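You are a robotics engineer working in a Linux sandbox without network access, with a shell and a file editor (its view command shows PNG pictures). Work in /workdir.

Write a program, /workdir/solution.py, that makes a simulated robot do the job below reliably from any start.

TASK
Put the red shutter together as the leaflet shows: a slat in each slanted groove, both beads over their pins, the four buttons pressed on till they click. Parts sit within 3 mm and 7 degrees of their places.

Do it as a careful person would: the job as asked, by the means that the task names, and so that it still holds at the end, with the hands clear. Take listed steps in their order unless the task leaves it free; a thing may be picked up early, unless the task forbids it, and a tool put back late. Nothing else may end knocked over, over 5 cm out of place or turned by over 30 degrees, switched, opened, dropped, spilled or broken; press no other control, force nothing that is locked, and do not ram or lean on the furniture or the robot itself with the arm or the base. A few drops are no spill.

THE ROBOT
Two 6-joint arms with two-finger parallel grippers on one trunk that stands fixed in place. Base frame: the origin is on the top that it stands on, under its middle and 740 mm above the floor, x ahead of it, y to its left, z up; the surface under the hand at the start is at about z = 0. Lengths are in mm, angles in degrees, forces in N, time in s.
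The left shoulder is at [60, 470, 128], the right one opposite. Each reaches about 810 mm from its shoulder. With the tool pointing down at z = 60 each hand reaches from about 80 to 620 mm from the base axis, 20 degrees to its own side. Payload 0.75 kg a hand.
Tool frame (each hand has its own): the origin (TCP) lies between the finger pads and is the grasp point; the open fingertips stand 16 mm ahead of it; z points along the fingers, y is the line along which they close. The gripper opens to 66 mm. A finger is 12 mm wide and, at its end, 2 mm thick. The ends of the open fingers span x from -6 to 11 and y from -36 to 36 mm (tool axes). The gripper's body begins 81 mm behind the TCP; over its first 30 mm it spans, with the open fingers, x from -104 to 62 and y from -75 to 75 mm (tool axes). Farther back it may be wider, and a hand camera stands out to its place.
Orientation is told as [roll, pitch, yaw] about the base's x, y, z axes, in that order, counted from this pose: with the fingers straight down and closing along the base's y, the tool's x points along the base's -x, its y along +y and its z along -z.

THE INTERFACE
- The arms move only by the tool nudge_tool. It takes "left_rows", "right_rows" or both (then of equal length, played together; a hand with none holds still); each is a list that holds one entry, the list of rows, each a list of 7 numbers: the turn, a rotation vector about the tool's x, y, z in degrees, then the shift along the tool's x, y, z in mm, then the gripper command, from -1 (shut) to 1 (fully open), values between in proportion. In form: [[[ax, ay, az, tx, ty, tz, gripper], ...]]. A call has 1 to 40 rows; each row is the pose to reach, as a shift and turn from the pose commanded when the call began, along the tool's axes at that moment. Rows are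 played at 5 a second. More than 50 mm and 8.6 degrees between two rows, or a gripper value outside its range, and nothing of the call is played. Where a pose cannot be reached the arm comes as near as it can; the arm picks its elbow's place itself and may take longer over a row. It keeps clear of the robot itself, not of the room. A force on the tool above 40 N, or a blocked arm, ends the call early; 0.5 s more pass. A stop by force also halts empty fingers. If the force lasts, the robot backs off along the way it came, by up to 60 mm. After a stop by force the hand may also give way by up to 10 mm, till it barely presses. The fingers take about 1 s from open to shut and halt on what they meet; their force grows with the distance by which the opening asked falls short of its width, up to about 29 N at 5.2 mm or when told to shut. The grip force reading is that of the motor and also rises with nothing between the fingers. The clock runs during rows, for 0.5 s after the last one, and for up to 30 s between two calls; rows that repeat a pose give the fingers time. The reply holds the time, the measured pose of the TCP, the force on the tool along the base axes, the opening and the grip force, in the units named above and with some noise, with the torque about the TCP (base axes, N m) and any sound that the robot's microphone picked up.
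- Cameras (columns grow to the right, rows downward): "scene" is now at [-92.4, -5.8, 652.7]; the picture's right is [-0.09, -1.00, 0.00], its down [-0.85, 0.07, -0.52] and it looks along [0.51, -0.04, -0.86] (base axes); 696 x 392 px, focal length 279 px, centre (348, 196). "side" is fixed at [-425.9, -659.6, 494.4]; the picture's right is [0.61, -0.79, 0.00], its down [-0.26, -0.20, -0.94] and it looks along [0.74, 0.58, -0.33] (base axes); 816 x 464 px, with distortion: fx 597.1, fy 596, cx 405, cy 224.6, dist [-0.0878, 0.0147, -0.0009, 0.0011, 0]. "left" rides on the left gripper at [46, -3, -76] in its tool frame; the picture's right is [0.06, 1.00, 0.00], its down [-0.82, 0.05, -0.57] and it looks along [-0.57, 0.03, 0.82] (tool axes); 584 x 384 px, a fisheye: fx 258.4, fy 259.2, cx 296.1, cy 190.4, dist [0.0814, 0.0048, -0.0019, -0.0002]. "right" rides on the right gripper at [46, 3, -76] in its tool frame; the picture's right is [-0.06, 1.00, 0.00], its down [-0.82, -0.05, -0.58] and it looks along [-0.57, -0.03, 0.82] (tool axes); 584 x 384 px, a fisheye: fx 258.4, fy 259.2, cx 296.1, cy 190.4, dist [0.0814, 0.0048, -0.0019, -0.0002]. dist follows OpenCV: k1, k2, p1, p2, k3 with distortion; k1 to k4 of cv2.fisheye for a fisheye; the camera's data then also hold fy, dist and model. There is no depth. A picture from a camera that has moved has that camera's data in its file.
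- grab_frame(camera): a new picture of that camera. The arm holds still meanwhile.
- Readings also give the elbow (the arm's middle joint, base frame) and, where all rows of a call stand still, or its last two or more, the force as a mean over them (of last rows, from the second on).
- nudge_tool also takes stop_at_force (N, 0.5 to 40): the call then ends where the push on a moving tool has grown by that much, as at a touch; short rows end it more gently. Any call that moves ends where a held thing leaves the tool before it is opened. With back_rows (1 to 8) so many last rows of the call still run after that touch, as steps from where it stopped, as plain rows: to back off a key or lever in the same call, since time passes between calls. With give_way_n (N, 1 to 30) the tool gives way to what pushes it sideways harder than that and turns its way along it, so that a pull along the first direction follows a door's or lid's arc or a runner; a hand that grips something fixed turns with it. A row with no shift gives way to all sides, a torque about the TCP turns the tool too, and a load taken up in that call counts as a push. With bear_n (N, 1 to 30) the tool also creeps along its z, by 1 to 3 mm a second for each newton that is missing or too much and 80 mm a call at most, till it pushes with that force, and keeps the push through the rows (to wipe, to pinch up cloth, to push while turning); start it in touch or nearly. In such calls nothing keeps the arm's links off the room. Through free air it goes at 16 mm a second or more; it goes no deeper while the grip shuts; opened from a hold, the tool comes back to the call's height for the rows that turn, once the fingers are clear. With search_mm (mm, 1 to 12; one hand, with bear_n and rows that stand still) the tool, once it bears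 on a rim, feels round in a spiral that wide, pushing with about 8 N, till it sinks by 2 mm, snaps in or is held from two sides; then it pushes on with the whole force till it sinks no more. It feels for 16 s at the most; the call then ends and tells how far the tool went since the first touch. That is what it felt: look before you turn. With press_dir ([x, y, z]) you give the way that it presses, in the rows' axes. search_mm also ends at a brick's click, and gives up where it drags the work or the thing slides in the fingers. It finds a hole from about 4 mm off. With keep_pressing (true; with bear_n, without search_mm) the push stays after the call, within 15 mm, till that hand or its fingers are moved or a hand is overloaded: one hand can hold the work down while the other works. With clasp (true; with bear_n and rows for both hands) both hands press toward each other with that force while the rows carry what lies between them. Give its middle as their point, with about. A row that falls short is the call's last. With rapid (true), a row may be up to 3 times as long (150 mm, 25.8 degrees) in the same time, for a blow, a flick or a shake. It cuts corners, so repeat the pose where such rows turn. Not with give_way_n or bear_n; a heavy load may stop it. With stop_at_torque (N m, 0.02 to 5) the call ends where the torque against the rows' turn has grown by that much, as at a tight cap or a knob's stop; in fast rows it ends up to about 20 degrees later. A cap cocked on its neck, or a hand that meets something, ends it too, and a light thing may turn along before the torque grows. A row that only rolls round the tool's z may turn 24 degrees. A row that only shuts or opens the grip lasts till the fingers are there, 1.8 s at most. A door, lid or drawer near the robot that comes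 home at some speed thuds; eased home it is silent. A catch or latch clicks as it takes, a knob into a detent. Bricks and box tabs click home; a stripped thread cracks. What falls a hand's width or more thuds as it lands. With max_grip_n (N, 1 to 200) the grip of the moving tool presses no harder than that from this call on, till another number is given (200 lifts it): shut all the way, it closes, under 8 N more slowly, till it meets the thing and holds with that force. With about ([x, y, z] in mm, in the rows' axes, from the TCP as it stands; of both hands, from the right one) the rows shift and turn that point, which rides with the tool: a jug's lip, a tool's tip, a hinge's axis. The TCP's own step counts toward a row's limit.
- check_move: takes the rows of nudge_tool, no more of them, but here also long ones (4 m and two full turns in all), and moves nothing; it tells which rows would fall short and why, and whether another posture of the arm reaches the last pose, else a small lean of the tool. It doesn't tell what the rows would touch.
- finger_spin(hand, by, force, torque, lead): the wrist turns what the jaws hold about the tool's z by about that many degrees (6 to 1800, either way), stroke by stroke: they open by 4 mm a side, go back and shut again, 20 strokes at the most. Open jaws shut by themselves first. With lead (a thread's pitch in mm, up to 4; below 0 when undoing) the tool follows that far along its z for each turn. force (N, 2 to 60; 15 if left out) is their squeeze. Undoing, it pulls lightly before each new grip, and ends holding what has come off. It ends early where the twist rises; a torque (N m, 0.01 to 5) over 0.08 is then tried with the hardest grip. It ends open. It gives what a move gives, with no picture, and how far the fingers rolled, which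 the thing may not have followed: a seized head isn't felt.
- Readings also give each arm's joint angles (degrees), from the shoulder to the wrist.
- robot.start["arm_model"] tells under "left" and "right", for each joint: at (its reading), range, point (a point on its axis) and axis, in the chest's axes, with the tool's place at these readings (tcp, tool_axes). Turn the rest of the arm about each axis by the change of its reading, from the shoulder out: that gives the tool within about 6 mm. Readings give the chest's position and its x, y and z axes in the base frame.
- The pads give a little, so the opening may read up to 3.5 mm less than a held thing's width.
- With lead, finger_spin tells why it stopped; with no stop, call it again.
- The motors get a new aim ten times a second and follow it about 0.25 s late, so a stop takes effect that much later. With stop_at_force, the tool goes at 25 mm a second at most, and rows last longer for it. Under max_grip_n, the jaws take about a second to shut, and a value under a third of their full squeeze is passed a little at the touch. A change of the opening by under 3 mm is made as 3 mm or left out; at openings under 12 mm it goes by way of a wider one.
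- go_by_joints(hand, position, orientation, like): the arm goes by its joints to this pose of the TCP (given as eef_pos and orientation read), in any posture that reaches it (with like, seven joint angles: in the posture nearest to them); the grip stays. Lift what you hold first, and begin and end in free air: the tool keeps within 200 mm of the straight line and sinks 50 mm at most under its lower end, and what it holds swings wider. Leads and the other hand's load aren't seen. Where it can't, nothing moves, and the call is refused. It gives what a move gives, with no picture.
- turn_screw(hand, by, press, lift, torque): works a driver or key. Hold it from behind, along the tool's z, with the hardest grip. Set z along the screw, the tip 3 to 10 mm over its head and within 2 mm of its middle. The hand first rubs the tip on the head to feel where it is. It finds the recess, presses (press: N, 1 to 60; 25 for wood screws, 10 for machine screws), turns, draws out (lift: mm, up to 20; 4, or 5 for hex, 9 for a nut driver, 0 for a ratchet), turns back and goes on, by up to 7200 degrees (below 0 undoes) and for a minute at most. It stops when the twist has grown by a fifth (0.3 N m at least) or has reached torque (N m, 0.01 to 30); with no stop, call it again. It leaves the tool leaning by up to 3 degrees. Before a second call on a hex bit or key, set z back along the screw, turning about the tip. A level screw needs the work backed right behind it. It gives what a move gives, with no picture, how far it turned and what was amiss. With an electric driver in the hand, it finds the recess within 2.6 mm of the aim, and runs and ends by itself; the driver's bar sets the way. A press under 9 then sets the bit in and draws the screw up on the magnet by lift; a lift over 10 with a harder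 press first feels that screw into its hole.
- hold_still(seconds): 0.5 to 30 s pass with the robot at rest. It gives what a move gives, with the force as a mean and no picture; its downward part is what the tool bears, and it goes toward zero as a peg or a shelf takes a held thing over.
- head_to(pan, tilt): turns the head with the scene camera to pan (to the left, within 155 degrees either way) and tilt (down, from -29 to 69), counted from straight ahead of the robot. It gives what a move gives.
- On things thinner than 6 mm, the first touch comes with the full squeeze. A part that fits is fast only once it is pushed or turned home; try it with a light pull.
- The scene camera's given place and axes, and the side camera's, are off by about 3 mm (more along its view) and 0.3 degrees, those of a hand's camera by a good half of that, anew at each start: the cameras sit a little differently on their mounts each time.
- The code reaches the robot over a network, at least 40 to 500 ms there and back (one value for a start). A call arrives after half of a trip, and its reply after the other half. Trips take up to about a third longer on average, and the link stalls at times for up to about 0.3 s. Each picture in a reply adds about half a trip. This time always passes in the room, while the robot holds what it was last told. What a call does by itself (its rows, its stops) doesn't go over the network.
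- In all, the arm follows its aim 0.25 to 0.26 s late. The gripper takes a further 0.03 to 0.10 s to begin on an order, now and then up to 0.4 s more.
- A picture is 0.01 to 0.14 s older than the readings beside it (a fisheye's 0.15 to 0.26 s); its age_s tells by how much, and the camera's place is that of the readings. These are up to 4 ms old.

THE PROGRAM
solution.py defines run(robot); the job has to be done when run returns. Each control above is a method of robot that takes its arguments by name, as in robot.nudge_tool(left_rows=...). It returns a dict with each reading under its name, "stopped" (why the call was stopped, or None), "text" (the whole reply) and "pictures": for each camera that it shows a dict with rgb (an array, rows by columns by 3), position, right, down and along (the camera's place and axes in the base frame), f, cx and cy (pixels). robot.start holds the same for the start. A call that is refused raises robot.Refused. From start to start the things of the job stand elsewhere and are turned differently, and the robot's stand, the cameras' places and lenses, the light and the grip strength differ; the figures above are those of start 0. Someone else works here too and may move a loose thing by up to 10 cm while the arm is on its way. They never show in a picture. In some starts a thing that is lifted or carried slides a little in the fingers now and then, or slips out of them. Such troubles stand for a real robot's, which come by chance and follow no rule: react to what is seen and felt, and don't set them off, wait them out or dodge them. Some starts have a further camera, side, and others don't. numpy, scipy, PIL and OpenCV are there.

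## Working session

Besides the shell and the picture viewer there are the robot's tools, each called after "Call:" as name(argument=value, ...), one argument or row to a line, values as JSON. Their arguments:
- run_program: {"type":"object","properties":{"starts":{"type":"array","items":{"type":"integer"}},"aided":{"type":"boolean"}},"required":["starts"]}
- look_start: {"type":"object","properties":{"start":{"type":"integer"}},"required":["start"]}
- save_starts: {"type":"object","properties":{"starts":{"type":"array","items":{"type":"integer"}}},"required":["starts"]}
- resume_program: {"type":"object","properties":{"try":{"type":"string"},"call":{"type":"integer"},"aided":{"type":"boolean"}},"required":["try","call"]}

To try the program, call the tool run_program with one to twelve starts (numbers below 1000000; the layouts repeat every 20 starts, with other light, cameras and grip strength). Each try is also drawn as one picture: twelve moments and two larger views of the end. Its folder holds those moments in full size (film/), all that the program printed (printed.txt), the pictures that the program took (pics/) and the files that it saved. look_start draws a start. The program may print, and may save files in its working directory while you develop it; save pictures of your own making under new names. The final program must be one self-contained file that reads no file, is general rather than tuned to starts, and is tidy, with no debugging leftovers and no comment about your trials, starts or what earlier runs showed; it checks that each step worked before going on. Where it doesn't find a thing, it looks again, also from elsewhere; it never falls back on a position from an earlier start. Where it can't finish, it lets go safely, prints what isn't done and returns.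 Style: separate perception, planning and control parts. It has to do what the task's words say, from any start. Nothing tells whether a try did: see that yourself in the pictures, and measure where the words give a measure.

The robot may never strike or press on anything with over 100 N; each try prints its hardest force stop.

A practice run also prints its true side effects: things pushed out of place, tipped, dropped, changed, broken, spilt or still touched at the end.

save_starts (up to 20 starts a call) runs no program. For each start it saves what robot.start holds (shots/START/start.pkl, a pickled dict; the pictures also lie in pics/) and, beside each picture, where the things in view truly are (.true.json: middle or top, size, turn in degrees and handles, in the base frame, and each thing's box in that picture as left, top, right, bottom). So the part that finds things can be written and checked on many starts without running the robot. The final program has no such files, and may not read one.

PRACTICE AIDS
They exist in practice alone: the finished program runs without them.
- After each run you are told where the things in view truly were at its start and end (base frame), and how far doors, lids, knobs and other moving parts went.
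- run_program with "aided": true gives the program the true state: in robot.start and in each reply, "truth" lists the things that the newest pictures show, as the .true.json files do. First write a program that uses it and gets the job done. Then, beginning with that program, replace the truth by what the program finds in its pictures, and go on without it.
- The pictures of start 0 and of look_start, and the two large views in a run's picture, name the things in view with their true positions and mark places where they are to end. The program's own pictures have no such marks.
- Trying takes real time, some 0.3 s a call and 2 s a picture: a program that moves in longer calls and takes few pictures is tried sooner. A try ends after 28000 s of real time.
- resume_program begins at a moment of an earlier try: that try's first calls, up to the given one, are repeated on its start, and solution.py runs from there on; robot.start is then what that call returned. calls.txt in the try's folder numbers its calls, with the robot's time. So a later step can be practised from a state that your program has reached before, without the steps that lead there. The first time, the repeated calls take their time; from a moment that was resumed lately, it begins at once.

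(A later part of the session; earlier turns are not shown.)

```bash
cd /workdir && cat src/00_head.py src/a_geometry.py src/b_parts.py src/c_vision.py
```

```text
import copy
import functools
import itertools

import cv2
import numpy as np
from scipy.spatial.transform import Rotation
from scipy.stats import qmc

# ============================== geometry ==============================

X, Y, Z = np.eye(3)
DOWN = np.diag([-1.0, 1.0, -1.0])       # tool axes with the fingers straight down


def pose(position=(0, 0, 0), turn=(0, 0, 0)):
    """4 x 4 transform from a shift and a rotation vector in degrees."""
    out = np.eye(4)
    out[:3, :3] = cv2.Rodrigues(np.radians(np.asarray(turn, float)))[0]
    out[:3, 3] = position
    return out


def turned(vector):
    return pose(turn=vector)


def from_axes(rotation, position):
    out = np.eye(4)
    u, _, v = np.linalg.svd(np.asarray(rotation, float))
    out[:3, :3], out[:3, 3] = u @ v, position
    return out


def tool_pose(position, angles=(0, 0, 0)):
    """Tool pose from a position and [roll, pitch, yaw] as the robot tells them."""
    return from_axes(Rotation.from_euler("xyz", angles, degrees=True).as_matrix() @ DOWN, position)


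def inv(t):
    out = np.eye(4)
    out[:3, :3] = t[:3, :3].T
    out[:3, 3] = -t[:3, :3].T @ t[:3, 3]
    return out


def apply(t, points):
    return np.asarray(points, float) @ t[:3, :3].T + t[:3, 3]


def turn_of(t):
    return Rotation.from_matrix(t[:3, :3]).as_rotvec(degrees=True)


def gap(a, b):
    """Shift and turn that lead from pose a to pose b, along the axes that both are given in."""
    return np.r_[b[:3, 3] - a[:3, 3], turn_of(b @ inv(a))]


def nudged(t, step):
    """Pose t after the shift and turn that gap() tells."""
    out = turned(step[3:]) @ t
    out[:3, 3] = t[:3, 3] + step[:3]
    return out


def steps_between(a, b, most_shift, most_turn):
    """Evenly spaced poses that lead from a to b, the last of them b."""
    way = gap(a, b)
    count = int(np.ceil(max(norm(way[:3]) / most_shift, norm(way[3:]) / most_turn, 1e-6)))
    return [nudged(a, way * i / count) for i in range(1, count + 1)]


def shifted(t, shift):
    return pose(shift) @ t


def lifted(place, by):
    return place @ pose((0, 0, by))


def unit(v):
    v = np.asarray(v, float)
    return v / np.maximum(np.linalg.norm(v, axis=-1, keepdims=True), 1e-9)


def norm(v):
    return float(np.linalg.norm(v))


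def heading(t):
    return float(np.degrees(np.arctan2(t[1, 0], t[0, 0])))


def box_distance(local, half):
    over = np.abs(local) - half
    return np.linalg.norm(np.maximum(over, 0), axis=-1) + np.minimum(over.max(-1), 0)


class Box:
    """A block: the pose of its middle and its size."""

    def __init__(self, place, size):
        self.place, self.half = place, np.asarray(size, float) / 2

    @staticmethod
    def between(low, high):
        low, high = np.minimum(low, high), np.maximum(low, high)
        return Box(pose((low + high) / 2), high - low)

    def moved(self, t):
        return Box(t @ self.place, 2 * self.half)

    def grown(self, by):
        return Box(self.place, 2 * (self.half + by))

    def distance(self, points):
        return box_distance(apply(inv(self.place), points), self.half)

    def surface(self, spacing):
        steps = [np.linspace(-1, 1, 1 + int(np.ceil(2 * h / spacing))) for h in self.half]
        grid = np.stack(np.meshgrid(*steps), -1).reshape(-1, 3)
        return apply(self.place, grid[np.abs(grid).max(1) == 1] * self.half)

    def hides(self, points, eye):
        """Whether the block lies between each point and the eye."""
        back = inv(self.place)
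        start = apply(back, points)
        way = apply(back, eye) - start
        way = np.where(np.abs(way) < 1e-9, 1e-9, way)
        a, b = (-self.half - start) / way, (self.half - start) / way
        enter, leave = np.minimum(a, b).max(-1), np.maximum(a, b).min(-1)
        return (enter < leave) & (leave > 0) & (enter < 1)



# ============================== the kit ==============================
# Frame axes: origin on the table under its middle, y along it and away from the heart, z up.
# A part's axes: origin in its middle, x along it, z up as it is to be taken.

FRAME_TOP, FRAME_FOOT = 51.0, 9.0
SLANT = 30.0
MOUTHS = -119.4 + 33.0 * np.arange(9)
SLAT = np.array([158.0, 7.0, 36.0])
BEAD = np.array([350.0, 27.0, 9.0])
BUTTON = np.array([18.0, 18.0, 16.0])
STILE, PIN_SPAN, PIN_TOP = 86.5, 130.0, 70.0
COMB_FLOOR, REST_TOP = 6.0, 12.0
GROOVE_DEPTH = 21.8                     # down the slant, from a groove's mouth to the middle of its slat

SIZES = {"slat": SLAT, "flat slat": SLAT[[0, 2, 1]], "bead": BEAD, "button": BUTTON}
FORMS = {"slat": ("slat", "flat slat"), "bead": ("bead",), "button": ("button",)}       # how a kind of part may lie
COUNTS = {"slat": 9, "bead": 2, "button": 4}

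GROOVES = [pose((0, y, FRAME_TOP), (SLANT, 0, 0)) @ pose((0, 0, -GROOVE_DEPTH)) for y in MOUTHS]
BEAD_SEATS = [pose((s * STILE, 0, FRAME_TOP + BEAD[2] / 2), (0, 0, 90)) for s in (1, -1)]
BUTTON_SEATS = [pose((s * STILE, t * PIN_SPAN, FRAME_TOP + BEAD[2] + BUTTON[2] / 2)) for s in (1, -1) for t in (-1, 1)]

SEATS = {"slat": GROOVES, "bead": BEAD_SEATS, "button": BUTTON_SEATS}

FRAME_BLOCKS = [Box.between((70 * s, -200, FRAME_FOOT), (100 * s, 200, FRAME_TOP)) for s in (1, -1)] + [
    Box.between((-70, -200, FRAME_FOOT), (70, -135.5, FRAME_TOP)),
    Box.between((-70, 180.4, FRAME_FOOT), (70, 200, FRAME_TOP))]
PINS = [Box(pose((*seat[:2, 3], (FRAME_TOP + PIN_TOP) / 2)), (6, 6, PIN_TOP - FRAME_TOP)) for seat in BUTTON_SEATS]
JIG = [block for s in (1, -1) for block in (Box.between((-113, 166 * s, 0), (113, 200 * s, 27)),
                                            Box.between((-32, 200 * s, 0), (32, 213 * s, 27)))]
STANDS = {"slat": Box.between((-62, -22, -24), (62, 22, -4)),       # what a part waits on, in its own axes
          "bead": Box.between((-94, -28, -16.5), (94, 28, -4.5))}
LEAFLET = Box(pose((193, 0, 135), (0, 29, 0)), (6, 414, 310))       # it stands somewhere along y

# ============================== perception ==============================

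GAMMA = 1.5


class View:
    """A picture with its camera's lens and the place that the robot gives for it."""

    def __init__(self, picture):
        self.rgb = cv2.GaussianBlur(np.asarray(picture["rgb"], np.float32) ** GAMMA, (0, 0), 0.6) ** (1 / GAMMA)
        self.size = np.array(self.rgb.shape[1::-1])
        self.focal = np.array([picture["f"], picture.get("fy", picture["f"])], float)
        self.centre = np.array([picture["cx"], picture["cy"]], float) - 0.5
        self.fisheye = picture.get("model") == "fisheye"
        self.k = np.r_[picture.get("dist", []), np.zeros(4)][:4]
        axes = np.array([picture["right"], picture["down"], picture["along"]], float).T
        self.place = from_axes(axes, picture["position"])
        self.fingers_in_front = True        # whether black means a finger that hides things

    def bend(self, t):
        t2, k = t * t, self.k
        return 1 + t2 * (k[0] + t2 * (k[1] + t2 * (k[2] + t2 * k[3])))

    def pixels(self, points):
        """Where points, given in the camera's axes, show."""
        if self.fisheye:
            off = np.hypot(points[..., 0], points[..., 1]) + 1e-9
            angle = np.minimum(np.arctan2(off, points[..., 2]), 1.6)
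            scale = angle * self.bend(angle) / off
        else:
            scale = 1 / np.maximum(points[..., 2], 1e-3)
        return points[..., :2] * scale[..., None] * self.focal + self.centre

    def rays(self, pixels):
        flat = (np.asarray(pixels, float) - self.centre) / self.focal
        off = np.linalg.norm(flat, axis=-1, keepdims=True) + 1e-9
        angle = off if self.fisheye else np.arctan(off)
        for _ in range(10 if self.fisheye else 0):
            angle = off / self.bend(angle)
        return np.concatenate([flat / off * np.sin(angle), np.cos(angle)], -1)

    def on_level(self, pixels, height, place):
        """The points at that height which show at these pixels, with the camera at place."""
        way = self.rays(pixels) @ place[:3, :3].T
        return place[:3, 3] + way * ((height - place[2, 3]) / np.minimum(way[..., 2:], -1e-3))

    def shows(self, pixels, margin=4):
        inside = ((pixels > margin) & (pixels < self.size - 1 - margin)).all(-1)
        if self.fisheye:
            inside &= np.linalg.norm(pixels - self.centre, axis=-1) < 0.5 * self.size[0] - margin
        return inside

    def colours(self, pixels):
        flat = pixels.reshape(-1, pixels.shape[-2], 2).astype(np.float32)
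        out = cv2.remap(self.rgb, flat, None, cv2.INTER_LINEAR, borderMode=cv2.BORDER_REPLICATE)
        return out.reshape(pixels.shape[:-1] + (3,))


def ramp(value, low, high):
    return np.clip((value - low) / (high - low), 0, 1)


def red(c):
    return ramp((c[..., 0] - 2 * c[..., 1] + c[..., 2]) / (c[..., 0] + 40), 0.08, 0.2) * ramp(c[..., 0], 35, 55) \
        * ramp(c[..., 0] - c[..., 2], 15, 35)


def green(c):
    return ramp((2 * c[..., 1] - c[..., 0] - c[..., 2]) / (c[..., 1] + 30), 0.07, 0.14) \
        * ramp(c[..., 1] - c[..., 0], 0, 8)


def pale(c):
    top = c.max(-1)
    return (1 - ramp((top - c.min(-1)) / (top + 10), 0.3, 0.42)) * ramp(top, 70, 100) * (1 - green(c))


def black(c):
    tint = np.maximum(1.6 * (c[..., 0] - c[..., 1]), 4 * (c[..., 1] - np.maximum(c[..., 0], c[..., 2])))
    return 1 - ramp(np.maximum(c.max(-1), tint + 15), 55, 75)


def edge(a, b, first, second, smooth=False):
    """Sample points along a straight edge, each with its direction and the normals of its two faces."""
    a, b = np.asarray(a, float), np.asarray(b, float)
    trim = min(1.5 / norm(b - a), 0.3)
    return [(a + t * (b - a), unit(b - a), unit(first), unit(second), np.full(3, smooth))
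            for t in np.linspace(trim, 1 - trim, max(4, int(norm(b - a) / 4)))]


def rim(middle, radius, count, first, second, smooth=False):
    """Sample points round a level circle between two faces, whose normals rise by these angles from outward."""
    outs = [np.array([np.cos(a), np.sin(a), 0]) for a in np.arange(count) * 2 * np.pi / count]
    normal = lambda out, rise: out * np.cos(np.radians(rise)) + Z * np.sin(np.radians(rise))
    return [(middle + radius * out, np.cross(Z, out), normal(out, first), normal(out, second), np.full(3, smooth)) for out in outs]


class Shape:
    """A solid's edges, its paint, and the blocks of it that may hide an edge.

    vital: groups of edges; if one of each group shows, the others may fade into a background of the same paint."""

    def __init__(self, edges, paint, solids=(), vital=()):
        self.points, self.along, self.first, self.second, smooth = np.concatenate(edges).transpose(1, 0, 2)
        self.edge = np.repeat(np.arange(len(edges)), [len(samples) for samples in edges])
        self.smooth, self.paint, self.solids, self.vital = smooth[:, 0] > 0, paint, list(solids), vital

    def visible(self, view, seen, blockers):
        """Edge points in view, for the pose `seen` in the camera's axes: index, pixel, outward normal, crease."""
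        eye = inv(seen)[:3, 3]
        sight = unit(eye - self.points)
        one, two = (sight * self.first).sum(1), (sight * self.second).sum(1)
        pixels = view.pixels(apply(seen, self.points))
        keep = np.where(self.smooth, one * two < 0, np.maximum(one, two) > 0.1) & view.shows(pixels)
        lifted = self.points + 0.3 * (self.first + self.second)
        for box in self.solids + [b.moved(inv(seen)) for b in blockers]:
            keep[keep] = ~box.hides(lifted[keep], eye)
        index = np.flatnonzero(keep)
        own = np.where(((one > 0.1) | (one > two))[index, None], self.first[index], self.second[index])
        other = self.first[index] + self.second[index] - own
        inward = own * (own * other).sum(1, keepdims=True) - other
        tangent = unit(view.pixels(apply(seen, self.points[index] + 0.2 * self.along[index])) - pixels[index])
        normal = tangent[:, ::-1] * [1, -1]
        side = view.pixels(apply(seen, self.points[index] + 0.2 * inward)) - pixels[index]
        normal *= -np.sign((side * normal).sum(1, keepdims=True))
        return index, pixels[index], normal, np.minimum(one, two)[index] > 0


def find_edges(view, pixels, normals, crease, paint, reach):
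    """Searches along each normal for where the paint ends: offset in pixels, found, hidden by a finger, faded."""
    steps = np.arange(-reach - 2.5, reach + 2.6, 0.5)
    strip = view.colours(pixels[:, None] + normals[:, None] * steps[:, None])
    inner = (strip[:, 0:-10] + strip[:, 1:-9] + strip[:, 2:-8]) / 3
    outer = (strip[:, 8:-2] + strip[:, 9:-1] + strip[:, 10:]) / 3
    change = inner - outer
    light = strip ** GAMMA
    slope = ((light[:, 4:-6] - light[:, 6:-4]) * unit(change)).sum(-1)
    offsets = steps[5:-5]
    score = np.minimum(np.linalg.norm(change, axis=-1), 90) * paint(inner) * (1 - black(outer) * view.fingers_in_front)
    score *= np.where(crease[:, None], change.sum(-1) > 0, 1)
    if reach > 6:
        score *= np.where(crease[:, None], 1, 1 - 0.6 * paint(outer))
    score *= 1 - 0.5 * (offsets / reach) ** 2
    peak = (slope[:, 1:-1] >= slope[:, :-2]) & (slope[:, 1:-1] > slope[:, 2:])
    best = (score[:, 1:-1] * peak).argmax(1) + 1
    row = np.arange(len(best))
    before, at, after = slope[row, best - 1], slope[row, best], slope[row, best + 1]
    fine = 0.25 * (before - after) / np.minimum(before - 2 * at + after, -1e-6)
    found = (score[row, best] > 16) & peak[row, best - 1]
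    middle = len(offsets) // 2
    hidden = np.maximum(black(inner[:, middle]), black(outer[:, middle])) * view.fingers_in_front > 0.5
    faded = paint(inner[:, middle]) * paint(outer[:, middle]) > 0.5
    return offsets[best] + np.clip(fine, -0.3, 0.3), found, hidden, faded


class Fit:
    """A pose in the camera's axes, with how well the picture bears it out.

    count: the edge points that match; share: their share; fair: their share of those that have not faded."""

    def __init__(self, seen, covariance, count=0, share=0.0, fair=0.0):
        self.seen, self.covariance, self.count, self.share, self.fair = seen, covariance, count, share, fair


def borne_out(shape, matched, tested):
    """The share of the tested points that match: edge by edge, and in all, where no edge counts for much more than another."""
    hits, tests = (np.bincount(shape.edge[points], minlength=shape.edge[-1] + 1) for points in (matched, tested))
    shares, votes = hits / np.maximum(tests, 1), np.minimum(tests, 6)
    return shares, votes @ shares / max(votes.sum(), 1)


def fit_shape(view, shape, seen, spread, reaches=(8, 5, 3, 2), pivot=None, blockers=()):
    """Moves the shape from the pose `seen` till its edges lie on the picture's.

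    spread holds the uncertainty of that pose: three shifts and three turns in the axes `pivot`."""
    pivot = np.eye(4) if pivot is None else pivot
    local, state, weight = inv(pivot) @ seen, np.zeros(6), 1 / np.asarray(spread, float) ** 2
    placed = lambda s: pivot @ pose(s[:3], s[3:]) @ local
    for reach in reaches:
        index, pixels, normals, crease = shape.visible(view, placed(state), blockers)
        if len(index) < 6:
            return Fit(seen, np.diag(1 / weight))
        offsets, found, hidden, faded = find_edges(view, pixels, normals, crease, shape.paint, reach)
        points, normals = shape.points[index[found]], normals[found]
        marks = pixels[found] + normals * offsets[found, None]
        misfit = lambda s: ((view.pixels(apply(placed(s), points)) - marks) * normals).sum(1)
        for scale in (reach / 2, reach / 4, reach / 5):
            errors = misfit(state)
            slopes = np.stack([(misfit(state + 0.01 * d) - errors) / 0.01 for d in np.eye(6)], 1)
            trust = 1 / (1 + (errors / scale) ** 2) ** 2 / (0.5 * reach) ** 2
            information = slopes.T @ (slopes * trust[:, None]) + np.diag(weight)
            state = state - np.linalg.solve(information, slopes.T @ (errors * trust) + weight * state)
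    matched = index[found][np.abs(misfit(state)) < 0.8]
    shares, share = borne_out(shape, matched, index[found | ~hidden])
    fair = borne_out(shape, matched, index[found | ~hidden & ~faded])[1] if shape.vital else share
    fair *= all(shares[group].max() > 0.4 for group in shape.vital)
    return Fit(placed(state), np.linalg.inv(information), len(matched), share, fair)
```

```bash
cd /workdir && cat src/d_shapes.py src/d_x_search.py src/d_y_bench.py
```

```text
def frame_shape():
    top, foot, edges = FRAME_TOP, FRAME_FOOT, []
    outer, inner, deep, first, last = 99.65, 70.27, 80.18, -135.5, 180.4
    for s in (1, -1):
        edges += [((outer * s, -200, top), (outer * s, 200, top), Z, s * X),
                  ((outer * s, -165, foot), (outer * s, 165, foot), -Z, s * X),
                  ((-outer, 199.7 * s, top), (outer, 199.7 * s, top), Z, s * Y),
                  ((inner * s, first, foot), (inner * s, 160, foot), -Z, -s * X)]
        corners = np.r_[first, np.c_[MOUTHS - 6.5, MOUTHS + 6.5].ravel(), last]
        edges += [((inner * s, a, top), (inner * s, b, top), Z, -s * X) for a, b in corners.reshape(-1, 2)]
        for y in MOUTHS:
            edges += [((inner * s, y - 6.5, top), (deep * s, y - 6.5, top), Z, Y + Z),
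                      ((inner * s, y + 6.5, top), (deep * s, y + 6.5, top), Z, -Y),
                      ((deep * s, y - 6.5, top), (deep * s, y + 6.5, top), Z, -s * X)]
    edges += [((-inner, first, top), (inner, first, top), Z, Y), ((-inner, last, top), (inner, last, top), Z, -Y),
              ((-inner, first, foot), (inner, first, foot), -Z, Y)]
    return Shape([edge(*e) for e in edges], red, FRAME_BLOCKS)


def top_edges(size):
    half = np.asarray(size) / 2
    return [edge((Z + out - along) * half, (Z + out + along) * half, Z, out) for out, along in ((X, Y), (-X, Y), (Y, X), (-Y, X))]


def end_edges(size):
    """The upper and lower edge of each end, of which those count that bound it in a picture."""
    half = np.asarray(size) / 2
    return [edge((end + face - Y) * half, (end + face + Y) * half, face, end, True) for end in (X, -X) for face in (Z, -Z)]


FRAME_SHAPE = frame_shape()
SLAT_SHAPE = Shape(top_edges(SLAT), pale, vital=([0, 1], [2], [3]))
FLAT_SHAPE = Shape(top_edges(SIZES["flat slat"]), pale, vital=([0], [1], [2], [3]))
HELD_SLAT_SHAPE = Shape(top_edges(SLAT)[2:] + end_edges(SLAT), pale, vital=([0], [1], [2, 3, 4, 5]))
BEAD_SHAPE = Shape(top_edges(BEAD - [0.5, 0.5, 0]) + [rim(X * s * PIN_SPAN + Z * 4.5, 3.6, 32, 90, 180) for s in (1, -1)], red)
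CAP_SHAPE = Shape([rim(Z * 6.3, 8.0, 36, 80, 9)], pale)
BUTTON_SHAPE = Shape([rim(Z * 6.3, 8.0, 48, 80, 12, True) + rim(Z * 2.5, 8.8, 48, 12, 0, True), rim(-Z * 8, 8.5, 48, 0, -90, True)], pale)
SHAPES = {"slat": [SLAT_SHAPE], "flat slat": [FLAT_SHAPE], "bead": [BEAD_SHAPE], "button": [BUTTON_SHAPE, CAP_SHAPE]}
HELD_SHAPES = {"slat": HELD_SLAT_SHAPE, "bead": BEAD_SHAPE, "button": BUTTON_SHAPE}

class Plan:
    """A picture redrawn as seen from straight above, for one height: a square of the table."""

    def __init__(self, view, middle, side, height, step, ignored=()):
        self.middle, self.step, self.height = np.asarray(middle, float)[:2], step, height
        self.count = int(side / step) // 2 * 2 + 1
        spread = (np.arange(self.count) - self.count // 2) * step
        x, y = np.meshgrid(self.middle[0] + spread, self.middle[1] + spread)
        self.points = np.stack([x, y, np.full_like(x, height)], -1)
        local = apply(inv(view.place), self.points)
        pixels = view.pixels(local)
        self.rgb = view.colours(pixels)
        self.known = (view.shows(pixels, 1) & (local[..., 2] > 0)) * (1 - black(self.rgb))
        floor = view.place[:3, 3] + (self.points - view.place[:3, 3]) * view.place[2, 3] / (view.place[2, 3] - height)
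        for block in ignored:
            self.known[block.hides(floor, view.place[:3, 3])] = 0

    def turned(self, image, yaw):
        turn = cv2.getRotationMatrix2D((self.count // 2,) * 2, float(yaw), 1)
        return cv2.warpAffine(np.float32(image), turn, (self.count, self.count))

    def place(self, row, column, yaw):
        offset = (np.array([column, row]) - self.count // 2) * self.step
        return pose((*self.middle, self.height), (0, 0, yaw)) @ pose((*offset, 0))

    def mean(self, image, length, width, ahead=0.0, aside=0.0):
        """At each place, the mean over a strip that lies ahead of it and aside."""
        size = tuple(int(max(1, round(s / self.step)) // 2 * 2 + 1) for s in (length, width))
        shift = (-int(round(aside / self.step)), -int(round(ahead / self.step)))
        return np.roll(cv2.blur(image, size, borderType=cv2.BORDER_CONSTANT), shift, (0, 1))

    def bars(self, value, length, width, margin, least, yaws=range(-90, 90, 3)):
        """Bars of this size within which the value is higher than all round: their poses, best first."""
        found = []
        for yaw in yaws:
            known, image = self.turned(self.known, yaw), self.turned(value * self.known, yaw)
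            strip = lambda *s: (self.mean(image, *s) + 1e-4) / (self.mean(known, *s) + 1e-2)
            thirds = [strip(length / 3, 0.6 * width, a * length / 3) for a in (-1, 0, 1)]
            inside = (np.minimum.reduce(thirds) + sum(thirds) / 3) / 2
            sides = np.maximum(*[strip(length, 4, 0, s * (width / 2 + margin)) for s in (1, -1)])
            ends = sum(strip(12, 0.6 * width, s * (length / 2 + 8)) for s in (1, -1)) / 2
            score = inside - 0.75 * sides - 0.25 * ends
            peaks = (score > least) & (score >= cv2.dilate(score, np.ones((7, 15))))
            found += [(score[r, c], self.place(r, c, yaw)) for r, c in np.argwhere(peaks)]
        kept = []
        for score, place in sorted(found, key=lambda item: -item[0]):
            apart = [np.abs(apply(inv(other), place[:3, 3])) for _, other in kept]
            if all(a[0] > 0.8 * length or a[1] > width / 2 + 12 for a in apart):
                kept.append((score, place))
        return kept

    def dots(self, value, least):
        """Round spots of a button's size within which the value is higher than all round, best first."""
        reach = int(22 / self.step)
        radius = np.hypot(*np.mgrid[-reach:reach + 1, -reach:reach + 1]) * self.step
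        over = lambda image, mask: cv2.filter2D(np.float32(image), -1, np.float32(mask / mask.sum()))
        ring = (radius > 16) & (radius < 21)
        score = over(value * self.known, radius < 9) - over(value * self.known, ring) / (over(self.known, ring) + 1e-3)
        plain = over(np.maximum(green(self.rgb), red(self.rgb)) * self.known, ring) > 0.55 * over(self.known, ring) + 0.1
        peaks = (score > least) & (score >= cv2.dilate(score, np.uint8(radius < 15))) & plain
        return sorted(((score[r, c], self.place(r, c, 0)) for r, c in np.argwhere(peaks)), key=lambda item: -item[0])


def whiteness(rgb):
    return np.log(np.clip(rgb.min(-1), 60, None) / 60) * (1 - red(rgb))


def spot_frame(view):
    """The frame's rough pose: the best place for a red ring with a broad end."""
    plan, best = Plan(view, (330, 0), 1000, FRAME_TOP, 4), (0, None)
    for yaw in range(-21, 22, 3):
        paint = plan.turned(red(plan.rgb), yaw)
        ring = [plan.mean(paint, 24, 390, s * 85, 0) for s in (1, -1)]
        ring += [plan.mean(paint, 140, 56, 0, -168), plan.mean(paint, 140, 14, 0, 190)]
        around = [plan.mean(paint, 12, 390, 110, 0), plan.mean(paint, 70, 280, -30, 22)]
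        around += [plan.mean(paint, 190, 16, 0, s * 212) for s in (1, -1)]
        score = (sum(ring) - sum(around)) / 4
        row, column = np.unravel_index(score.argmax(), score.shape)
        if score[row, column] > best[0]:
            best = (score[row, column], shifted(plan.place(row, column, yaw), -Z * FRAME_TOP))
    return best


def spot_leaflet(view, frame):
    """The leaflet, which stands behind the frame: a block round the best place for a pale sheet."""
    shifts, half = np.arange(-500, 501, 5.0), int(LEAFLET.half[1] / 5)
    y, z = np.meshgrid(shifts, np.linspace(-70, 145, 30))
    pixels = view.pixels(apply(inv(view.place) @ frame @ LEAFLET.place, np.stack([0 * y, y, z], -1)))
    shown = view.shows(pixels)
    profile = (pale(view.colours(pixels)) * shown).sum(0) / (shown.sum(0) + 1)
    window = np.r_[-np.ones(8), np.ones(8), np.full(2 * half - 15, 0.3), np.ones(8), -np.ones(8)]
    shift = shifts[np.convolve(profile, window, "same").argmax()]
    return Box(frame @ shifted(LEAFLET.place, Y * shift), 2 * LEAFLET.half + Y * 20)

CONVINCING, LIKELY = 0.8, 0.7           # shares of a shape's edges that a picture bears out

# How far a part may be from a guess, in shifts and turns; the likeliest case comes first.
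LYING = {"slat": ([12, 5, 0.4, 0.5, 0.2, 2], [8, 5, 4, 6, 3, 2]),
         "flat slat": ([8, 6, 0.3, 0.3, 0.2, 3], [8, 8, 8, 12, 6, 3]),
         "bead": ([5, 5, 0.4, 0.5, 0.2, 2], [6, 6, 5, 8, 2, 2]),
         "button": ([6, 6, 0.1, 0.1, 0.1, 0.1],)}
HELD = {"slat": ([2.5, 1.5, 0.3, 0.2, 0.5, 0.5], [2.5, 1.5, 0.5, 0.2, 2.5, 0.5]),
        "bead": ([3, 1.5, 3, 0.2, 2.5, 0.5],),
        "button": ([2, 1, 0.2, 0.1, 0.5, 0.1],)}
OFFERED = ([2, 2, 2, 0.5, 0.5, 0.5], [4, 4, 4, 1, 3, 3])
SEATED = {"slat": ([1, 1, 4, 1, 1, 0.3], [1.5, 1, 12, 2, 4, 0.3]), "button": ([1, 1, 4, 1, 1, 0.3],)}

TOPS = {"slat": [COMB_FLOOR + SLAT[2]], "flat slat": [7, 28, 50], "bead": [REST_TOP + BEAD[2]], "button": [BUTTON[2]]}


def is_likely(fit):
    return fit.fair > LIKELY and fit.count >= 15


def fit_in(view, shape, place, spread, reaches, blockers=(), pivot=None, tries=0):
    """Fits a shape from a guess in the base frame, and from other starts round it till one is convincing.

    The spread counts along the axes of the pivot, or else of the guess."""
    back = inv(view.place)
    pivot, blockers = back @ (place if pivot is None else pivot), [block.moved(back) for block in blockers]
    best = fit_shape(view, shape, back @ place, spread, reaches, pivot, blockers)
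    along = np.outer([1, -1, 2, -2, 3, -3, 4, -4], np.eye(6)[0])
    around = (2 * qmc.Halton(6, scramble=False).random(tries + 1)[1:] - 1) * np.linspace(1.5, 4, tries)[:, None]
    for step in np.vstack([along, around]) * spread if tries else []:
        if is_likely(best) and best.share >= CONVINCING:
            break
        fit = fit_shape(view, shape, pivot @ pose(step[:3], step[3:]) @ inv(pivot) @ back @ place, spread, reaches, pivot, blockers)
        best = max(best, fit, key=lambda fit: (is_likely(fit), fit.share * min(fit.count, 30)))
    best.place = view.place @ best.seen
    return best


def best_along(view, shape, fit, step, spread, blockers=(), pivot=None):
    """For a shape that looks much the same a step or two along: the fit that matches most."""
    fits = [fit_in(view, shape, fit.place @ pose(step * count), spread, (6, 4, 3, 2), blockers, pivot) for count in (0, -1, 1, -2, 2)]
    return max(fits, key=lambda fit: fit.count)


def fit_part(view, shapes, place, spreads, blockers=(), pivot=None):
    """The best fit of one of a part's shapes within the first of these spreads that gives a likely one; or None."""
    for spread in spreads:
        fits = [fit_in(view, shape, place, spread, (14, 10, 7, 5, 3, 2), blockers, pivot, 24) for shape in shapes]
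        if any(map(is_likely, fits)):
            return max(filter(is_likely, fits), key=lambda fit: fit.share)
    return None


class Part:
    """A part: its form, where it was last seen, the seat that it is meant for, and whether it is in."""

    def __init__(self, form, place):
        self.form, self.kind, self.place, self.seat, self.seated = form, form.split()[-1], place, None, False

    def block(self):
        return Box(self.place, SIZES[self.form])


class Bench:
    """What is known of the things on the table, and how pictures keep that up to date."""

    def __init__(self, view, arms):
        self.arms, self.parts, self.stands = arms, [], []
        self.feet, self.post = robot_feet([arm.chain for arm in arms]), rod(Z * 90, view.place[:3, 3], 50)
        self.frame = self.leaflet = self.calibration = None

    def find_frame(self, view):
        score, rough = spot_frame(view)
        if score < 0.5:
            return False
        fit = fit_in(view, FRAME_SHAPE, rough, [6, 6, 3, 0.4, 0.4, 2], (5, 3, 2))
        if fit.share < 0.5:
            return False
        self.frame = pose((*fit.place[:2, 3], 0), (0, 0, heading(fit.place)))
        self.leaflet = spot_leaflet(view, self.frame)
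        self.calibration = Calibration(self.arms, self.frame)
        return True

    def resting(self, without=()):
        return [p for p in self.parts if p not in without and all(p is not arm.part for arm in self.arms)]

    def loose(self, kind):
        return [p for p in self.resting() if p.kind == kind and not p.seated]

    def free_seats(self, kind):
        return [seat for seat in SEATS[kind] if not any(p.seated and p.seat is seat for p in self.parts)]

    def forget(self, part, near):
        """Gives up what is known of a part, and of loose ones like it that may have been moved with it."""
        close = [p for p in self.loose(part.kind) if norm(p.place[:2, 3] - near[:2]) < 150]
        self.parts = [p for p in self.parts if p is not part and p not in close]

    def lacking(self, kind):
        return COUNTS[kind] - sum(part.kind == kind for part in self.parts)

    def frame_blocks(self, grown=0.0):
        return [block.moved(self.frame).grown(grown) for block in FRAME_BLOCKS]

    def obstacles(self, without=()):
        fixed = self.feet + [self.post, self.leaflet] + [block.moved(self.frame) for block in PINS + JIG + FRAME_BLOCKS]
        return fixed + self.stands + [p.block() for p in self.resting(without)]

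    def blockers(self, arm, view, without=None):
        """What may hide an edge from this hand's camera."""
        out = [p.block().grown(0.8) for p in self.resting([without])]
        if arm.part and arm.part is not without:
            out.append(Box(view.tool @ arm.held, SIZES[arm.part.form]).grown(2))
        return out

    def see_frame(self, arm, view):
        """The frame's pose as this picture has it, or else as it is known; the calibration learns from it."""
        if not self.free_seats("bead"):
            return self.frame
        blockers = self.blockers(arm, view)
        if self.calibration.count(arm) < 4:
            fit = fit_in(view, FRAME_SHAPE, self.frame, [5, 5, 5, 3, 3, 3], (30, 22, 15, 10, 6, 4, 3, 2), blockers, view.place, 20)
            fit = best_along(view, FRAME_SHAPE, fit, Y * (MOUTHS[1] - MOUTHS[0]), [5, 5, 5, 3, 3, 3], blockers, view.place)
        else:
            fit = fit_in(view, FRAME_SHAPE, self.frame, [1.5, 1.5, 1.5, 0.4, 0.4, 0.4], (8, 5, 3, 2), blockers, view.place, 12)
        if fit.share < LIKELY or fit.count < 60:
            return self.frame
        self.calibration.learn_frame(arm, view.joints, fit)
        arm.locate(view)
        self.frame = self.calibration.frame()
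        return view.place @ fit.seen

    def see_loose(self, arm, view, part):
        """Finds a part near where it was last seen."""
        fit = fit_part(view, SHAPES[part.form], part.place, LYING[part.form], self.blockers(arm, view, part) + self.frame_blocks())
        if fit:
            part.place = fit.place
        return bool(fit)

    def see_held(self, arm, view):
        """Finds how the part sits in the fingers."""
        kind = arm.part.kind
        fit = fit_part(view, [HELD_SHAPES[kind]], view.tool @ arm.held, HELD[kind], pivot=view.tool)
        if fit:
            if kind == "bead":
                fit = best_along(view, BEAD_SHAPE, fit, X * 3, HELD[kind][0], pivot=view.tool)
            if kind == "slat":
                self.calibration.learn_grip(arm, fit.seen)
            arm.held = arm.chain.mount @ fit.seen
        return bool(fit)

    @staticmethod
    def see_offered(view, place):
        """The pose of a slat that the other hand holds out at about this place."""
        view.fingers_in_front = False
        fit = fit_part(view, [HELD_SLAT_SHAPE], place, OFFERED)
        return fit.place if fit else place

    def see_seated(self, arm, view, part):
        """How high the part stands in the seat that it should be in, or None."""
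        target = self.see_frame(arm, view) @ part.seat
        blockers = self.blockers(arm, view, part) + self.frame_blocks(-1)[2:]
        fit = fit_part(view, SHAPES[part.kind], target, SEATED[part.kind], blockers)
        return fit and max(apply(inv(target) @ fit.place, X * end * SIZES[part.kind] / 2)[2] for end in (1, -1))

    def spot(self, view, form, middle, side, step):
        """Rough poses, best first, of what looks like a loose part of this form in a square of the table."""
        (length, width, height), ignored, found = SIZES[form], [self.leaflet] + self.feet, []
        if form != "flat slat":
            ignored.append(Box.between((-104, -204, 0), (104, 204, PIN_TOP)).moved(self.frame))
        for top in TOPS[form]:
            if form == "button":
                plan = Plan(view, middle, side, top - 6, step, ignored + [p.block().grown(5) for p in self.loose("slat")])
                found += [(score, lifted(place, 6)) for score, place in plan.dots(whiteness(plan.rgb), 0.3)]
            else:
                plan = Plan(view, middle, side, top, step, ignored)
                found += plan.bars(red(plan.rgb), length, width, 11, 0.6) if form == "bead" else \
                    plan.bars(whiteness(plan.rgb), length, width, 5, 0.22)
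        return [Part(form, lifted(place, -height / 2)) for _, place in sorted(found, key=lambda item: -item[0])]

    def is_new(self, part):
        middle = part.place[:3, 3]
        return self.leaflet.distance(middle) > 30 and all(
            p.block().distance(middle) > (8 if p.form == part.form else 1) for p in self.resting())

    def hints(self, view, form):
        """What the scene camera takes for loose parts of this form."""
        fit = fit_in(view, FRAME_SHAPE, self.frame, [4, 4, 4, 0.4, 0.4, 0.4], (5, 3, 2),
                     [p.block() for p in self.resting() if p.seated], view.place)
        if fit.share > 0.5:
            view.place = self.frame @ inv(fit.seen)
        found = self.spot(view, form, (250, 0), 1200, 3 if form == "bead" else 2)
        return [part for part in found if -150 < part.place[0, 3] < 700 and abs(part.place[1, 3]) < 590]

    def find(self, arm, view, form, near):
        """Adds the parts of this form that a hand's picture shows near a place, with what they stand on."""
        for part in self.spot(view, form, near, 640 if form == "bead" else 460, 1.5)[:10]:
            if self.lacking(part.kind) and self.is_new(part) and self.see_loose(arm, view, part) and self.is_new(part):
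                self.parts.append(part)
                if form in STANDS and abs(part.place[2, 3] + SIZES[form][2] / 2 - TOPS[form][0]) < 3:
                    self.stands.append(STANDS[form].moved(part.place))
```

```bash
cd /workdir && cat src/h_job.py
```

```text
class Fitting:
    """How a kind of part is lowered into its seat.

    ends: the points of it that go in first; within: how well they have to be lined up, and above: how high over the
    seat; stages: the heights that it is lowered to, each with the height that its ends have to get below there;
    tries: how often one grip is tried; aim: a shift along the part; aside: how far from the seat it is looked at,
    toward the frame's middle and toward the shoulder; stands: its height over the seat where it can be stood there."""

    def __init__(self, ends, within, above, stages, tries, aim, aside, stands=None):
        self.ends, self.within, self.above, self.stages = np.array(ends, float), within, above, stages
        self.tries, self.aim, self.aside, self.stands = tries, aim, np.array([*aside, 0.0]), stands

    def offsets(self, place, part):
        return apply(inv(place) @ part, self.ends) - self.ends


FITTINGS = {"slat": Fitting([(79, 0, -18), (-79, 0, -18)], (0.5, 1.2, 2), 47, [(31, 35.5), (18, 24)], 3, -0.3, (0, 16.5), 41.8),
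            "bead": Fitting([(130, 0, 0), (-130, 0, 0)], (0.7, 0.7, 2), 25, [(13, 17.5), (2, 10)], 3, -0.5, (50, 0)),
            "button": Fitting([(0, 0, -8)], (0.45, 0.45, 2), 14, [(1.5, 5.2)], 1, -0.5, (0, 31), 0)}
TRIES = [(0, 0, 0), (0, 0, 0), (-1, 0, 0), (0, -0.7, 0), (1, 0, 0), (-1, 0.7, 0)]       # shifts of the aim, try by try
PRESSES = [(0, 0, 0), (0.2, 0, 0), (-0.2, 0, 0), (0, 0.2, 0), (0, -0.2, 0), (0, 0, 0)]      # sideways shares of a push
SETBACKS, STEPS = 25, 120           # so many at the most before the job is given up


class Job:
    """The steps of the leaflet."""

    def __init__(self, robot):
        self.link = Link(robot)
        self.arms = [Arm(self.link, side) for side in ("left", "right")]
        self.bench = Bench(View(robot.start["pictures"]["scene"]), self.arms)
        self.planner = Planner(self.bench)
        self.misses = 0             # how often the part in hand has missed its seat
        self.tries = 0              # how often it has been tried in its present grip, or checked since it was let go
        self.trail = None           # where a part was lost that has not been looked for yet
        self.unchecked = None       # the arm, the part and the tool's pose of a release that has not been checked yet
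        self.doubts = []            # parts that could not be brought home

    # ---- moves

    def travel(self, arm, path, **options):
        done = arm.follow(path, **options)
        self.check_grip(arm)
        return done

    def go(self, arm, target):
        """Takes an arm to a pose or a posture, round whatever is in the way."""
        goal = arm.chain.posture(target) if np.shape(target) == (4, 4) else target
        if goal is None:
            raise Blocked("a pose is out of reach")
        if np.abs(arm.joints() - goal).max() < 1:
            return
        if not arm.aim_known:
            arm.renew_aim()
        if not self.travel(arm, self.planner.space(arm).route(arm.joints(), goal, [self.planner.rest(arm)])):
            raise Blocked("an arm was stopped on its way")

    def straight(self, arm, *targets, pace=10.0, **options):
        path, space = [arm.joints()], self.planner.space(arm)
        for target in targets:
            leg = space.line(path[-1], target)
            if leg is None:
                raise Blocked("a pose is out of reach")
            path += leg[1:]
        return self.travel(arm, path, pace=pace, **options)

    def park(self, arm):
        self.go(arm, self.planner.rest(arm))

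    # ---- getting ready, and finding things

    def gaze(self, pan, tilt):
        self.link.call("head_to", pan=pan, tilt=tilt)

    def prepare(self):
        view, gazes = View(self.link.robot.start["pictures"]["scene"]), [(0, 62), (20, 52), (-20, 52), (0, 45)]
        while not self.bench.find_frame(view):
            if not gazes:
                raise GiveUp("the frame is not to be seen")
            self.gaze(*gazes.pop(0))
            view = self.link.picture("scene")
        self.gaze(0, 62)
        for arm in self.arms:
            self.park(arm)
        self.bench.find_frame(self.link.picture("scene"))
        for arm in self.arms:
            self.calibrate(arm)
            self.park(arm)
        self.survey(SEATS)

    def calibrate(self, arm):
        side = np.sign(arm.chain.shoulder[1])
        for x, y, z, roll, pitch, yaw in ((-50, 130, 190, 0, 0, -30), (-70, 90, 130, -25, 0, 0), (-80, 140, 140, 0, -25, -80),
                                          (-20, 170, 130, 10, 20, 10), (-130, 110, 140, -15, -20, -20)):
            tool = self.bench.frame @ tool_pose((x, side * y, z), (side * roll, pitch, side * yaw))
            if self.planner.space(arm).allows(tool, 25) is not None:
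                self.go(arm, tool)
                self.bench.see_frame(arm, arm.look())

    def survey(self, kinds):
        """Looks for the parts that are not accounted for: with the scene camera, then closely with a hand's."""
        for arm in self.arms:
            self.park(arm)
        scene = self.link.picture("scene")
        for kind, form in ((kind, form) for kind in kinds for form in FORMS[kind]):
            visited = []
            for hint in self.bench.hints(scene, form) if self.bench.lacking(kind) else []:
                point = hint.place[:3, 3]
                if self.bench.lacking(kind) and self.bench.is_new(hint) and all(norm(point - p) > 50 for p in visited):
                    visited.append(point)
                    self.look_for([form], point, hint.place[:3, 0 if kind == "bead" else 1])

    def look_for(self, forms, point, across=Y):
        try:
            arm, posture = self.planner.viewpoint(point, across)
            self.park(self.planner.other(arm))
            arm.opening = WIDE
            self.go(arm, posture)
        except Blocked:
            return
        view = arm.look()
        for form in forms:
            self.bench.find(arm, view, form, point)

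    def search(self, kind):
        """Looks where a part was lost, then over the whole table from afar, then patch by patch."""
        trail, self.trail = self.trail, None
        if trail is not None:
            self.look_for(FORMS[kind], trail * [1, 1, 0])
        if self.bench.lacking(kind):
            self.survey([kind])
        for x, y in itertools.product((60, 260, 460), range(-450, 451, 180)):
            if not self.bench.loose(kind):
                self.look_for(FORMS[kind], np.array([x, y, 0.0]))
        if not self.bench.loose(kind):
            raise GiveUp(f"a {kind} is not to be found")

    def lose(self, part, near, why):
        self.bench.forget(part, near)
        self.trail = near
        raise Blocked(f"a {part.kind} {why}")

    # ---- taking a part

    def check_grip(self, arm):
        if arm.part and not arm.holds(arm.part.form):
            part, arm.part = arm.part, None
            self.lose(part, (arm.place() @ arm.held)[:3, 3], "is not in the fingers")

    def take(self, part, seat, way):
        arm, held = way.arm, hold(part.form, way.lean)
        self.park(self.planner.other(arm))
        part.place, part.seat = part.place @ way.spin, seat
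        arm.opening = OPENINGS[part.form]
        self.planner.failed.append(part.place @ inv(held))
        for _ in range(4):
            before = part.place
            self.go(arm, backed(before @ inv(held)))
            if not self.bench.see_loose(arm, arm.look(), part):
                self.lose(part, before[:3, 3], "is not where it was")
            if norm(gap(before, part.place)[:3]) < 8:
                break
        tool = self.planner.failed[-1] = part.place @ inv(held)
        self.straight(arm, backed(tool, 26), tool)
        arm.grip(0)
        gripped = inv(arm.place()) @ part.place
        if norm(gripped[:3, 3] - held[:3, 3]) > 8 or not arm.holds(part.form):
            self.release(arm, OPENINGS[part.form], -LOOK_FROM * tool[:3, 2])
            self.lose(part, part.place[:3, 3], "was not gripped")
        self.planner.failed.pop()
        arm.part, arm.held, self.tries = part, from_axes(held[:3, :3], gripped[:3, 3] * [1, 0, 1]), 0
        self.straight(arm, backed(arm.place(), LOOK_FROM))

    def release(self, arm, opening, away):
        """Opens the fingers and draws them back by this shift."""
        arm.part = None
        arm.grip(opening)
        self.straight(arm, shifted(arm.place(), away))

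    def pass_slat(self, giver):
        taker, part, held = self.planner.other(giver), giver.part, hold("slat", 0)
        place, turn = self.planner.meeting(giver)
        self.go(giver, place @ inv(giver.held))
        place = giver.place() @ giver.held @ turn
        taker.opening = 40
        self.go(taker, backed(place @ inv(held)))
        self.straight(taker, self.bench.see_offered(taker.look(), place) @ inv(held))
        taker.grip(0)
        if not taker.holds("slat"):
            self.release(taker, 40, -LOOK_FROM * taker.place()[:3, 2])
            raise Blocked("the other hand missed the slat")
        part.form, taker.part, taker.held, self.tries = "slat", part, held, 0
        self.release(giver, giver.width() + 26, -LOOK_FROM * giver.place()[:3, 2])
        self.park(giver)

    def set_down(self, arm, seat=None):
        part = arm.part
        part.place = self.planner.free_spot(arm, seat)
        self.stand(arm, part.place)
        self.straight(arm, part.place @ inv(arm.held), free=False)
        self.release(arm, OPENINGS[part.form], Z * LOOK_FROM)

    def stand(self, arm, place):
        """Lowers the held part till it stands firmly at this place, which levels it and tells how high it is held."""
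        self.go(arm, lifted(place, 25) @ inv(arm.held))
        for depth in (1, 5.5, 10, 14.5):
            self.straight(arm, lifted(place, -depth) @ inv(arm.held), pace=4, free=False)
            height = ((arm.place() @ arm.held)[2, 3] - place[2, 3]) / place[2, 2]
            if height + depth > 4:
                break
        arm.held = lifted(arm.held, -height)

    # ---- putting a part in its place

    def deliver(self, arm):
        """Puts the held part in its seat, or gets it into another grip."""
        self.check_grip(arm)
        part = arm.part
        self.park(self.planner.other(arm))
        self.tries += 1
        way = self.tries <= FITTINGS[part.kind].tries and self.planner.delivery(arm)
        if not way and part.kind == "slat":
            self.pass_slat(arm)
        elif not way:
            self.set_down(arm, part.seat)
        elif self.insert(arm, part.seat @ way.spin):
            part.place, part.seated = self.bench.frame @ part.seat, True
            self.unchecked, self.tries = (arm, part, arm.place()), 0
            self.release(arm, RELEASES[part.kind], part.place[:3, 2] * 45)
        else:
            self.misses += 1
            raise Blocked(f"a {part.kind} missed its seat")

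    def sight(self, arm, seat, fitting):
        """Beside the seat, makes out how the part is held and how the frame lies; gives the seat's pose as seen from there."""
        beside = self.bench.frame @ pose(fitting.aside * np.sign([-seat[0, 3], arm.chain.shoulder[1], 0])) @ seat
        if fitting.stands is None:
            self.go(arm, lifted(beside, fitting.above + 9) @ inv(arm.held))
        else:
            self.stand(arm, lifted(beside, fitting.stands))
            self.straight(arm, lifted(beside, fitting.above + 9) @ inv(arm.held), free=False)
        view = arm.look()
        frame = self.bench.see_frame(arm, view)
        self.bench.see_held(arm, view)
        return frame @ seat

    def line_up(self, arm, place, fitting):
        self.straight(arm, lifted(place, 8) @ inv(arm.held), place @ inv(arm.held))
        for _ in range(4):
            if (np.abs(fitting.offsets(place, arm.place() @ arm.held)) < fitting.within).all():
                return
            self.straight(arm, place @ inv(arm.held))

    def insert(self, arm, seat):
        """Lowers the held part into its seat, or takes it up again if it misses. Tells whether it went in."""
        fitting, self.link.clicked = FITTINGS[arm.part.kind], False
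        place = self.sight(arm, seat, fitting) @ pose(X * fitting.aim + TRIES[self.misses % len(TRIES)])
        self.line_up(arm, lifted(place, fitting.above), fitting)
        for height, limit in fitting.stages:
            self.straight(arm, lifted(place, height) @ inv(arm.held), pace=4, free=False)
            unseen = not self.bench.see_held(arm, arm.look()) and arm.part.kind == "slat"
            heights = fitting.offsets(place, arm.place() @ arm.held)[:, 2]
            if unseen or heights.max() > limit:
                self.straight(arm, shifted(arm.place(), place[:3, 2] * (fitting.above + 9 - heights.min())), free=False)
                return False
        self.misses = 0
        return True

    def press(self, arm, part, tool, forces):
        """Presses on a part's top with the shut fingertips, turned as in that pose, harder and harder till it clicks."""
        up, height = part.place[:3, 2], SIZES[part.kind][2]
        tip = apply(tool, (2 - np.clip(40 * tool[:3, 0] @ up, -5, 5), 0, 16))
        top = part.place[:3, 3] + up * height / 2
        arm.grip(0)
        self.straight(arm, shifted(tool, top - tip + up * height), shifted(tool, top - tip + up * 5))
        self.straight(arm, shifted(tool, top - tip), pace=3, free=False)
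        touch, aside = apply(inv(arm.place()), top), PRESSES[(self.tries - 1) % len(PRESSES)]
        for force in forces:
            slid = norm(np.cross(apply(arm.place(), touch) - top, up))
            if self.link.clicked or slid > 4 or not arm.push(top, force * (aside - up)):
                break
        self.straight(arm, shifted(arm.place(), up * 40), free=False)

    def inspect(self, arm, part, tool):
        """How high a part stands in its seat, as seen from over where it was let go; or None."""
        for height in (45, 90, 25):
            if arm.chain.posture(shifted(tool, part.place[:3, 2] * height)) is not None:
                self.go(arm, shifted(tool, part.place[:3, 2] * height))
                arm.grip(WIDE)
                off = self.bench.see_seated(arm, arm.look(), part)
                if off is not None:
                    return off
        return None

    def settle(self, arm, part, tool):
        """Sees that a part which was let go is in its seat, and presses it home if need be."""
        self.tries += 1
        if self.tries > len(PRESSES):
            self.doubts.append(part)
        elif part.kind == "slat":
            height = self.inspect(arm, part, tool)
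            if height is None and self.tries > 1:
                self.doubts.append(part)
            elif height is None or height > 3.5:
                self.press(arm, part, tool, (5, 10))
                raise Blocked("a slat had to be pushed home")
        elif part.kind == "button" and not self.link.clicked:
            self.press(arm, part, tool, (7, 12, 17, 22, 26, 29))
            if not self.link.clicked and self.inspect(arm, part, tool) is None and self.tries > 1:
                self.unchecked = None
                self.lose(part, part.place[:3, 3], "is not on its pin")
            if not self.link.clicked:
                raise Blocked("a button did not click")
        self.unchecked = None

    # ---- the whole job

    def advance(self, kind):
        holder = next((arm for arm in self.arms if arm.part), None)
        if holder:
            self.deliver(holder)
        elif self.unchecked:
            self.settle(*self.unchecked)
        elif self.trail is not None or not self.bench.loose(kind):
            self.search(kind)
        else:
            seats = self.bench.free_seats(kind)
            self.take(*self.planner.choose(kind, seats[:1] if kind == "slat" else seats))

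    def assemble(self):
        self.prepare()
        setbacks = 0
        for _ in range(STEPS):
            kinds = [kind for kind in SEATS if self.bench.free_seats(kind)]
            if not kinds and not self.unchecked:
                return
            try:
                self.advance(kinds[0] if kinds else None)
            except Blocked as setback:
                print(f"Setback: {setback}.")
                setbacks += 1
                if setbacks > SETBACKS:
                    break
        raise GiveUp("too much went wrong")

    def withdraw(self):
        """Sets down what is held and takes the hands clear."""
        for step in (self.set_down, self.park):
            for arm in self.arms:
                try:
                    if arm.part or step == self.park:
                        step(arm)
                except Blocked as trouble:
                    print(f"The {arm.side} arm could not withdraw: {trouble}.")

    def report(self):
        for kind in SEATS:
            if self.bench.free_seats(kind):
                print(f"Not done: {len(self.bench.free_seats(kind))} of {COUNTS[kind]} {kind}s are not in place.")
        for part in self.doubts + ([self.unchecked[1]] if self.unchecked else []):
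            print(f"Not done: a {part.kind} is not known to be home.")


def run(robot):
    job = Job(robot)
    try:
        job.assemble()
    except (Blocked, GiveUp) as trouble:
        print(f"Giving up: {trouble}.")
    job.withdraw()
    job.report()
```

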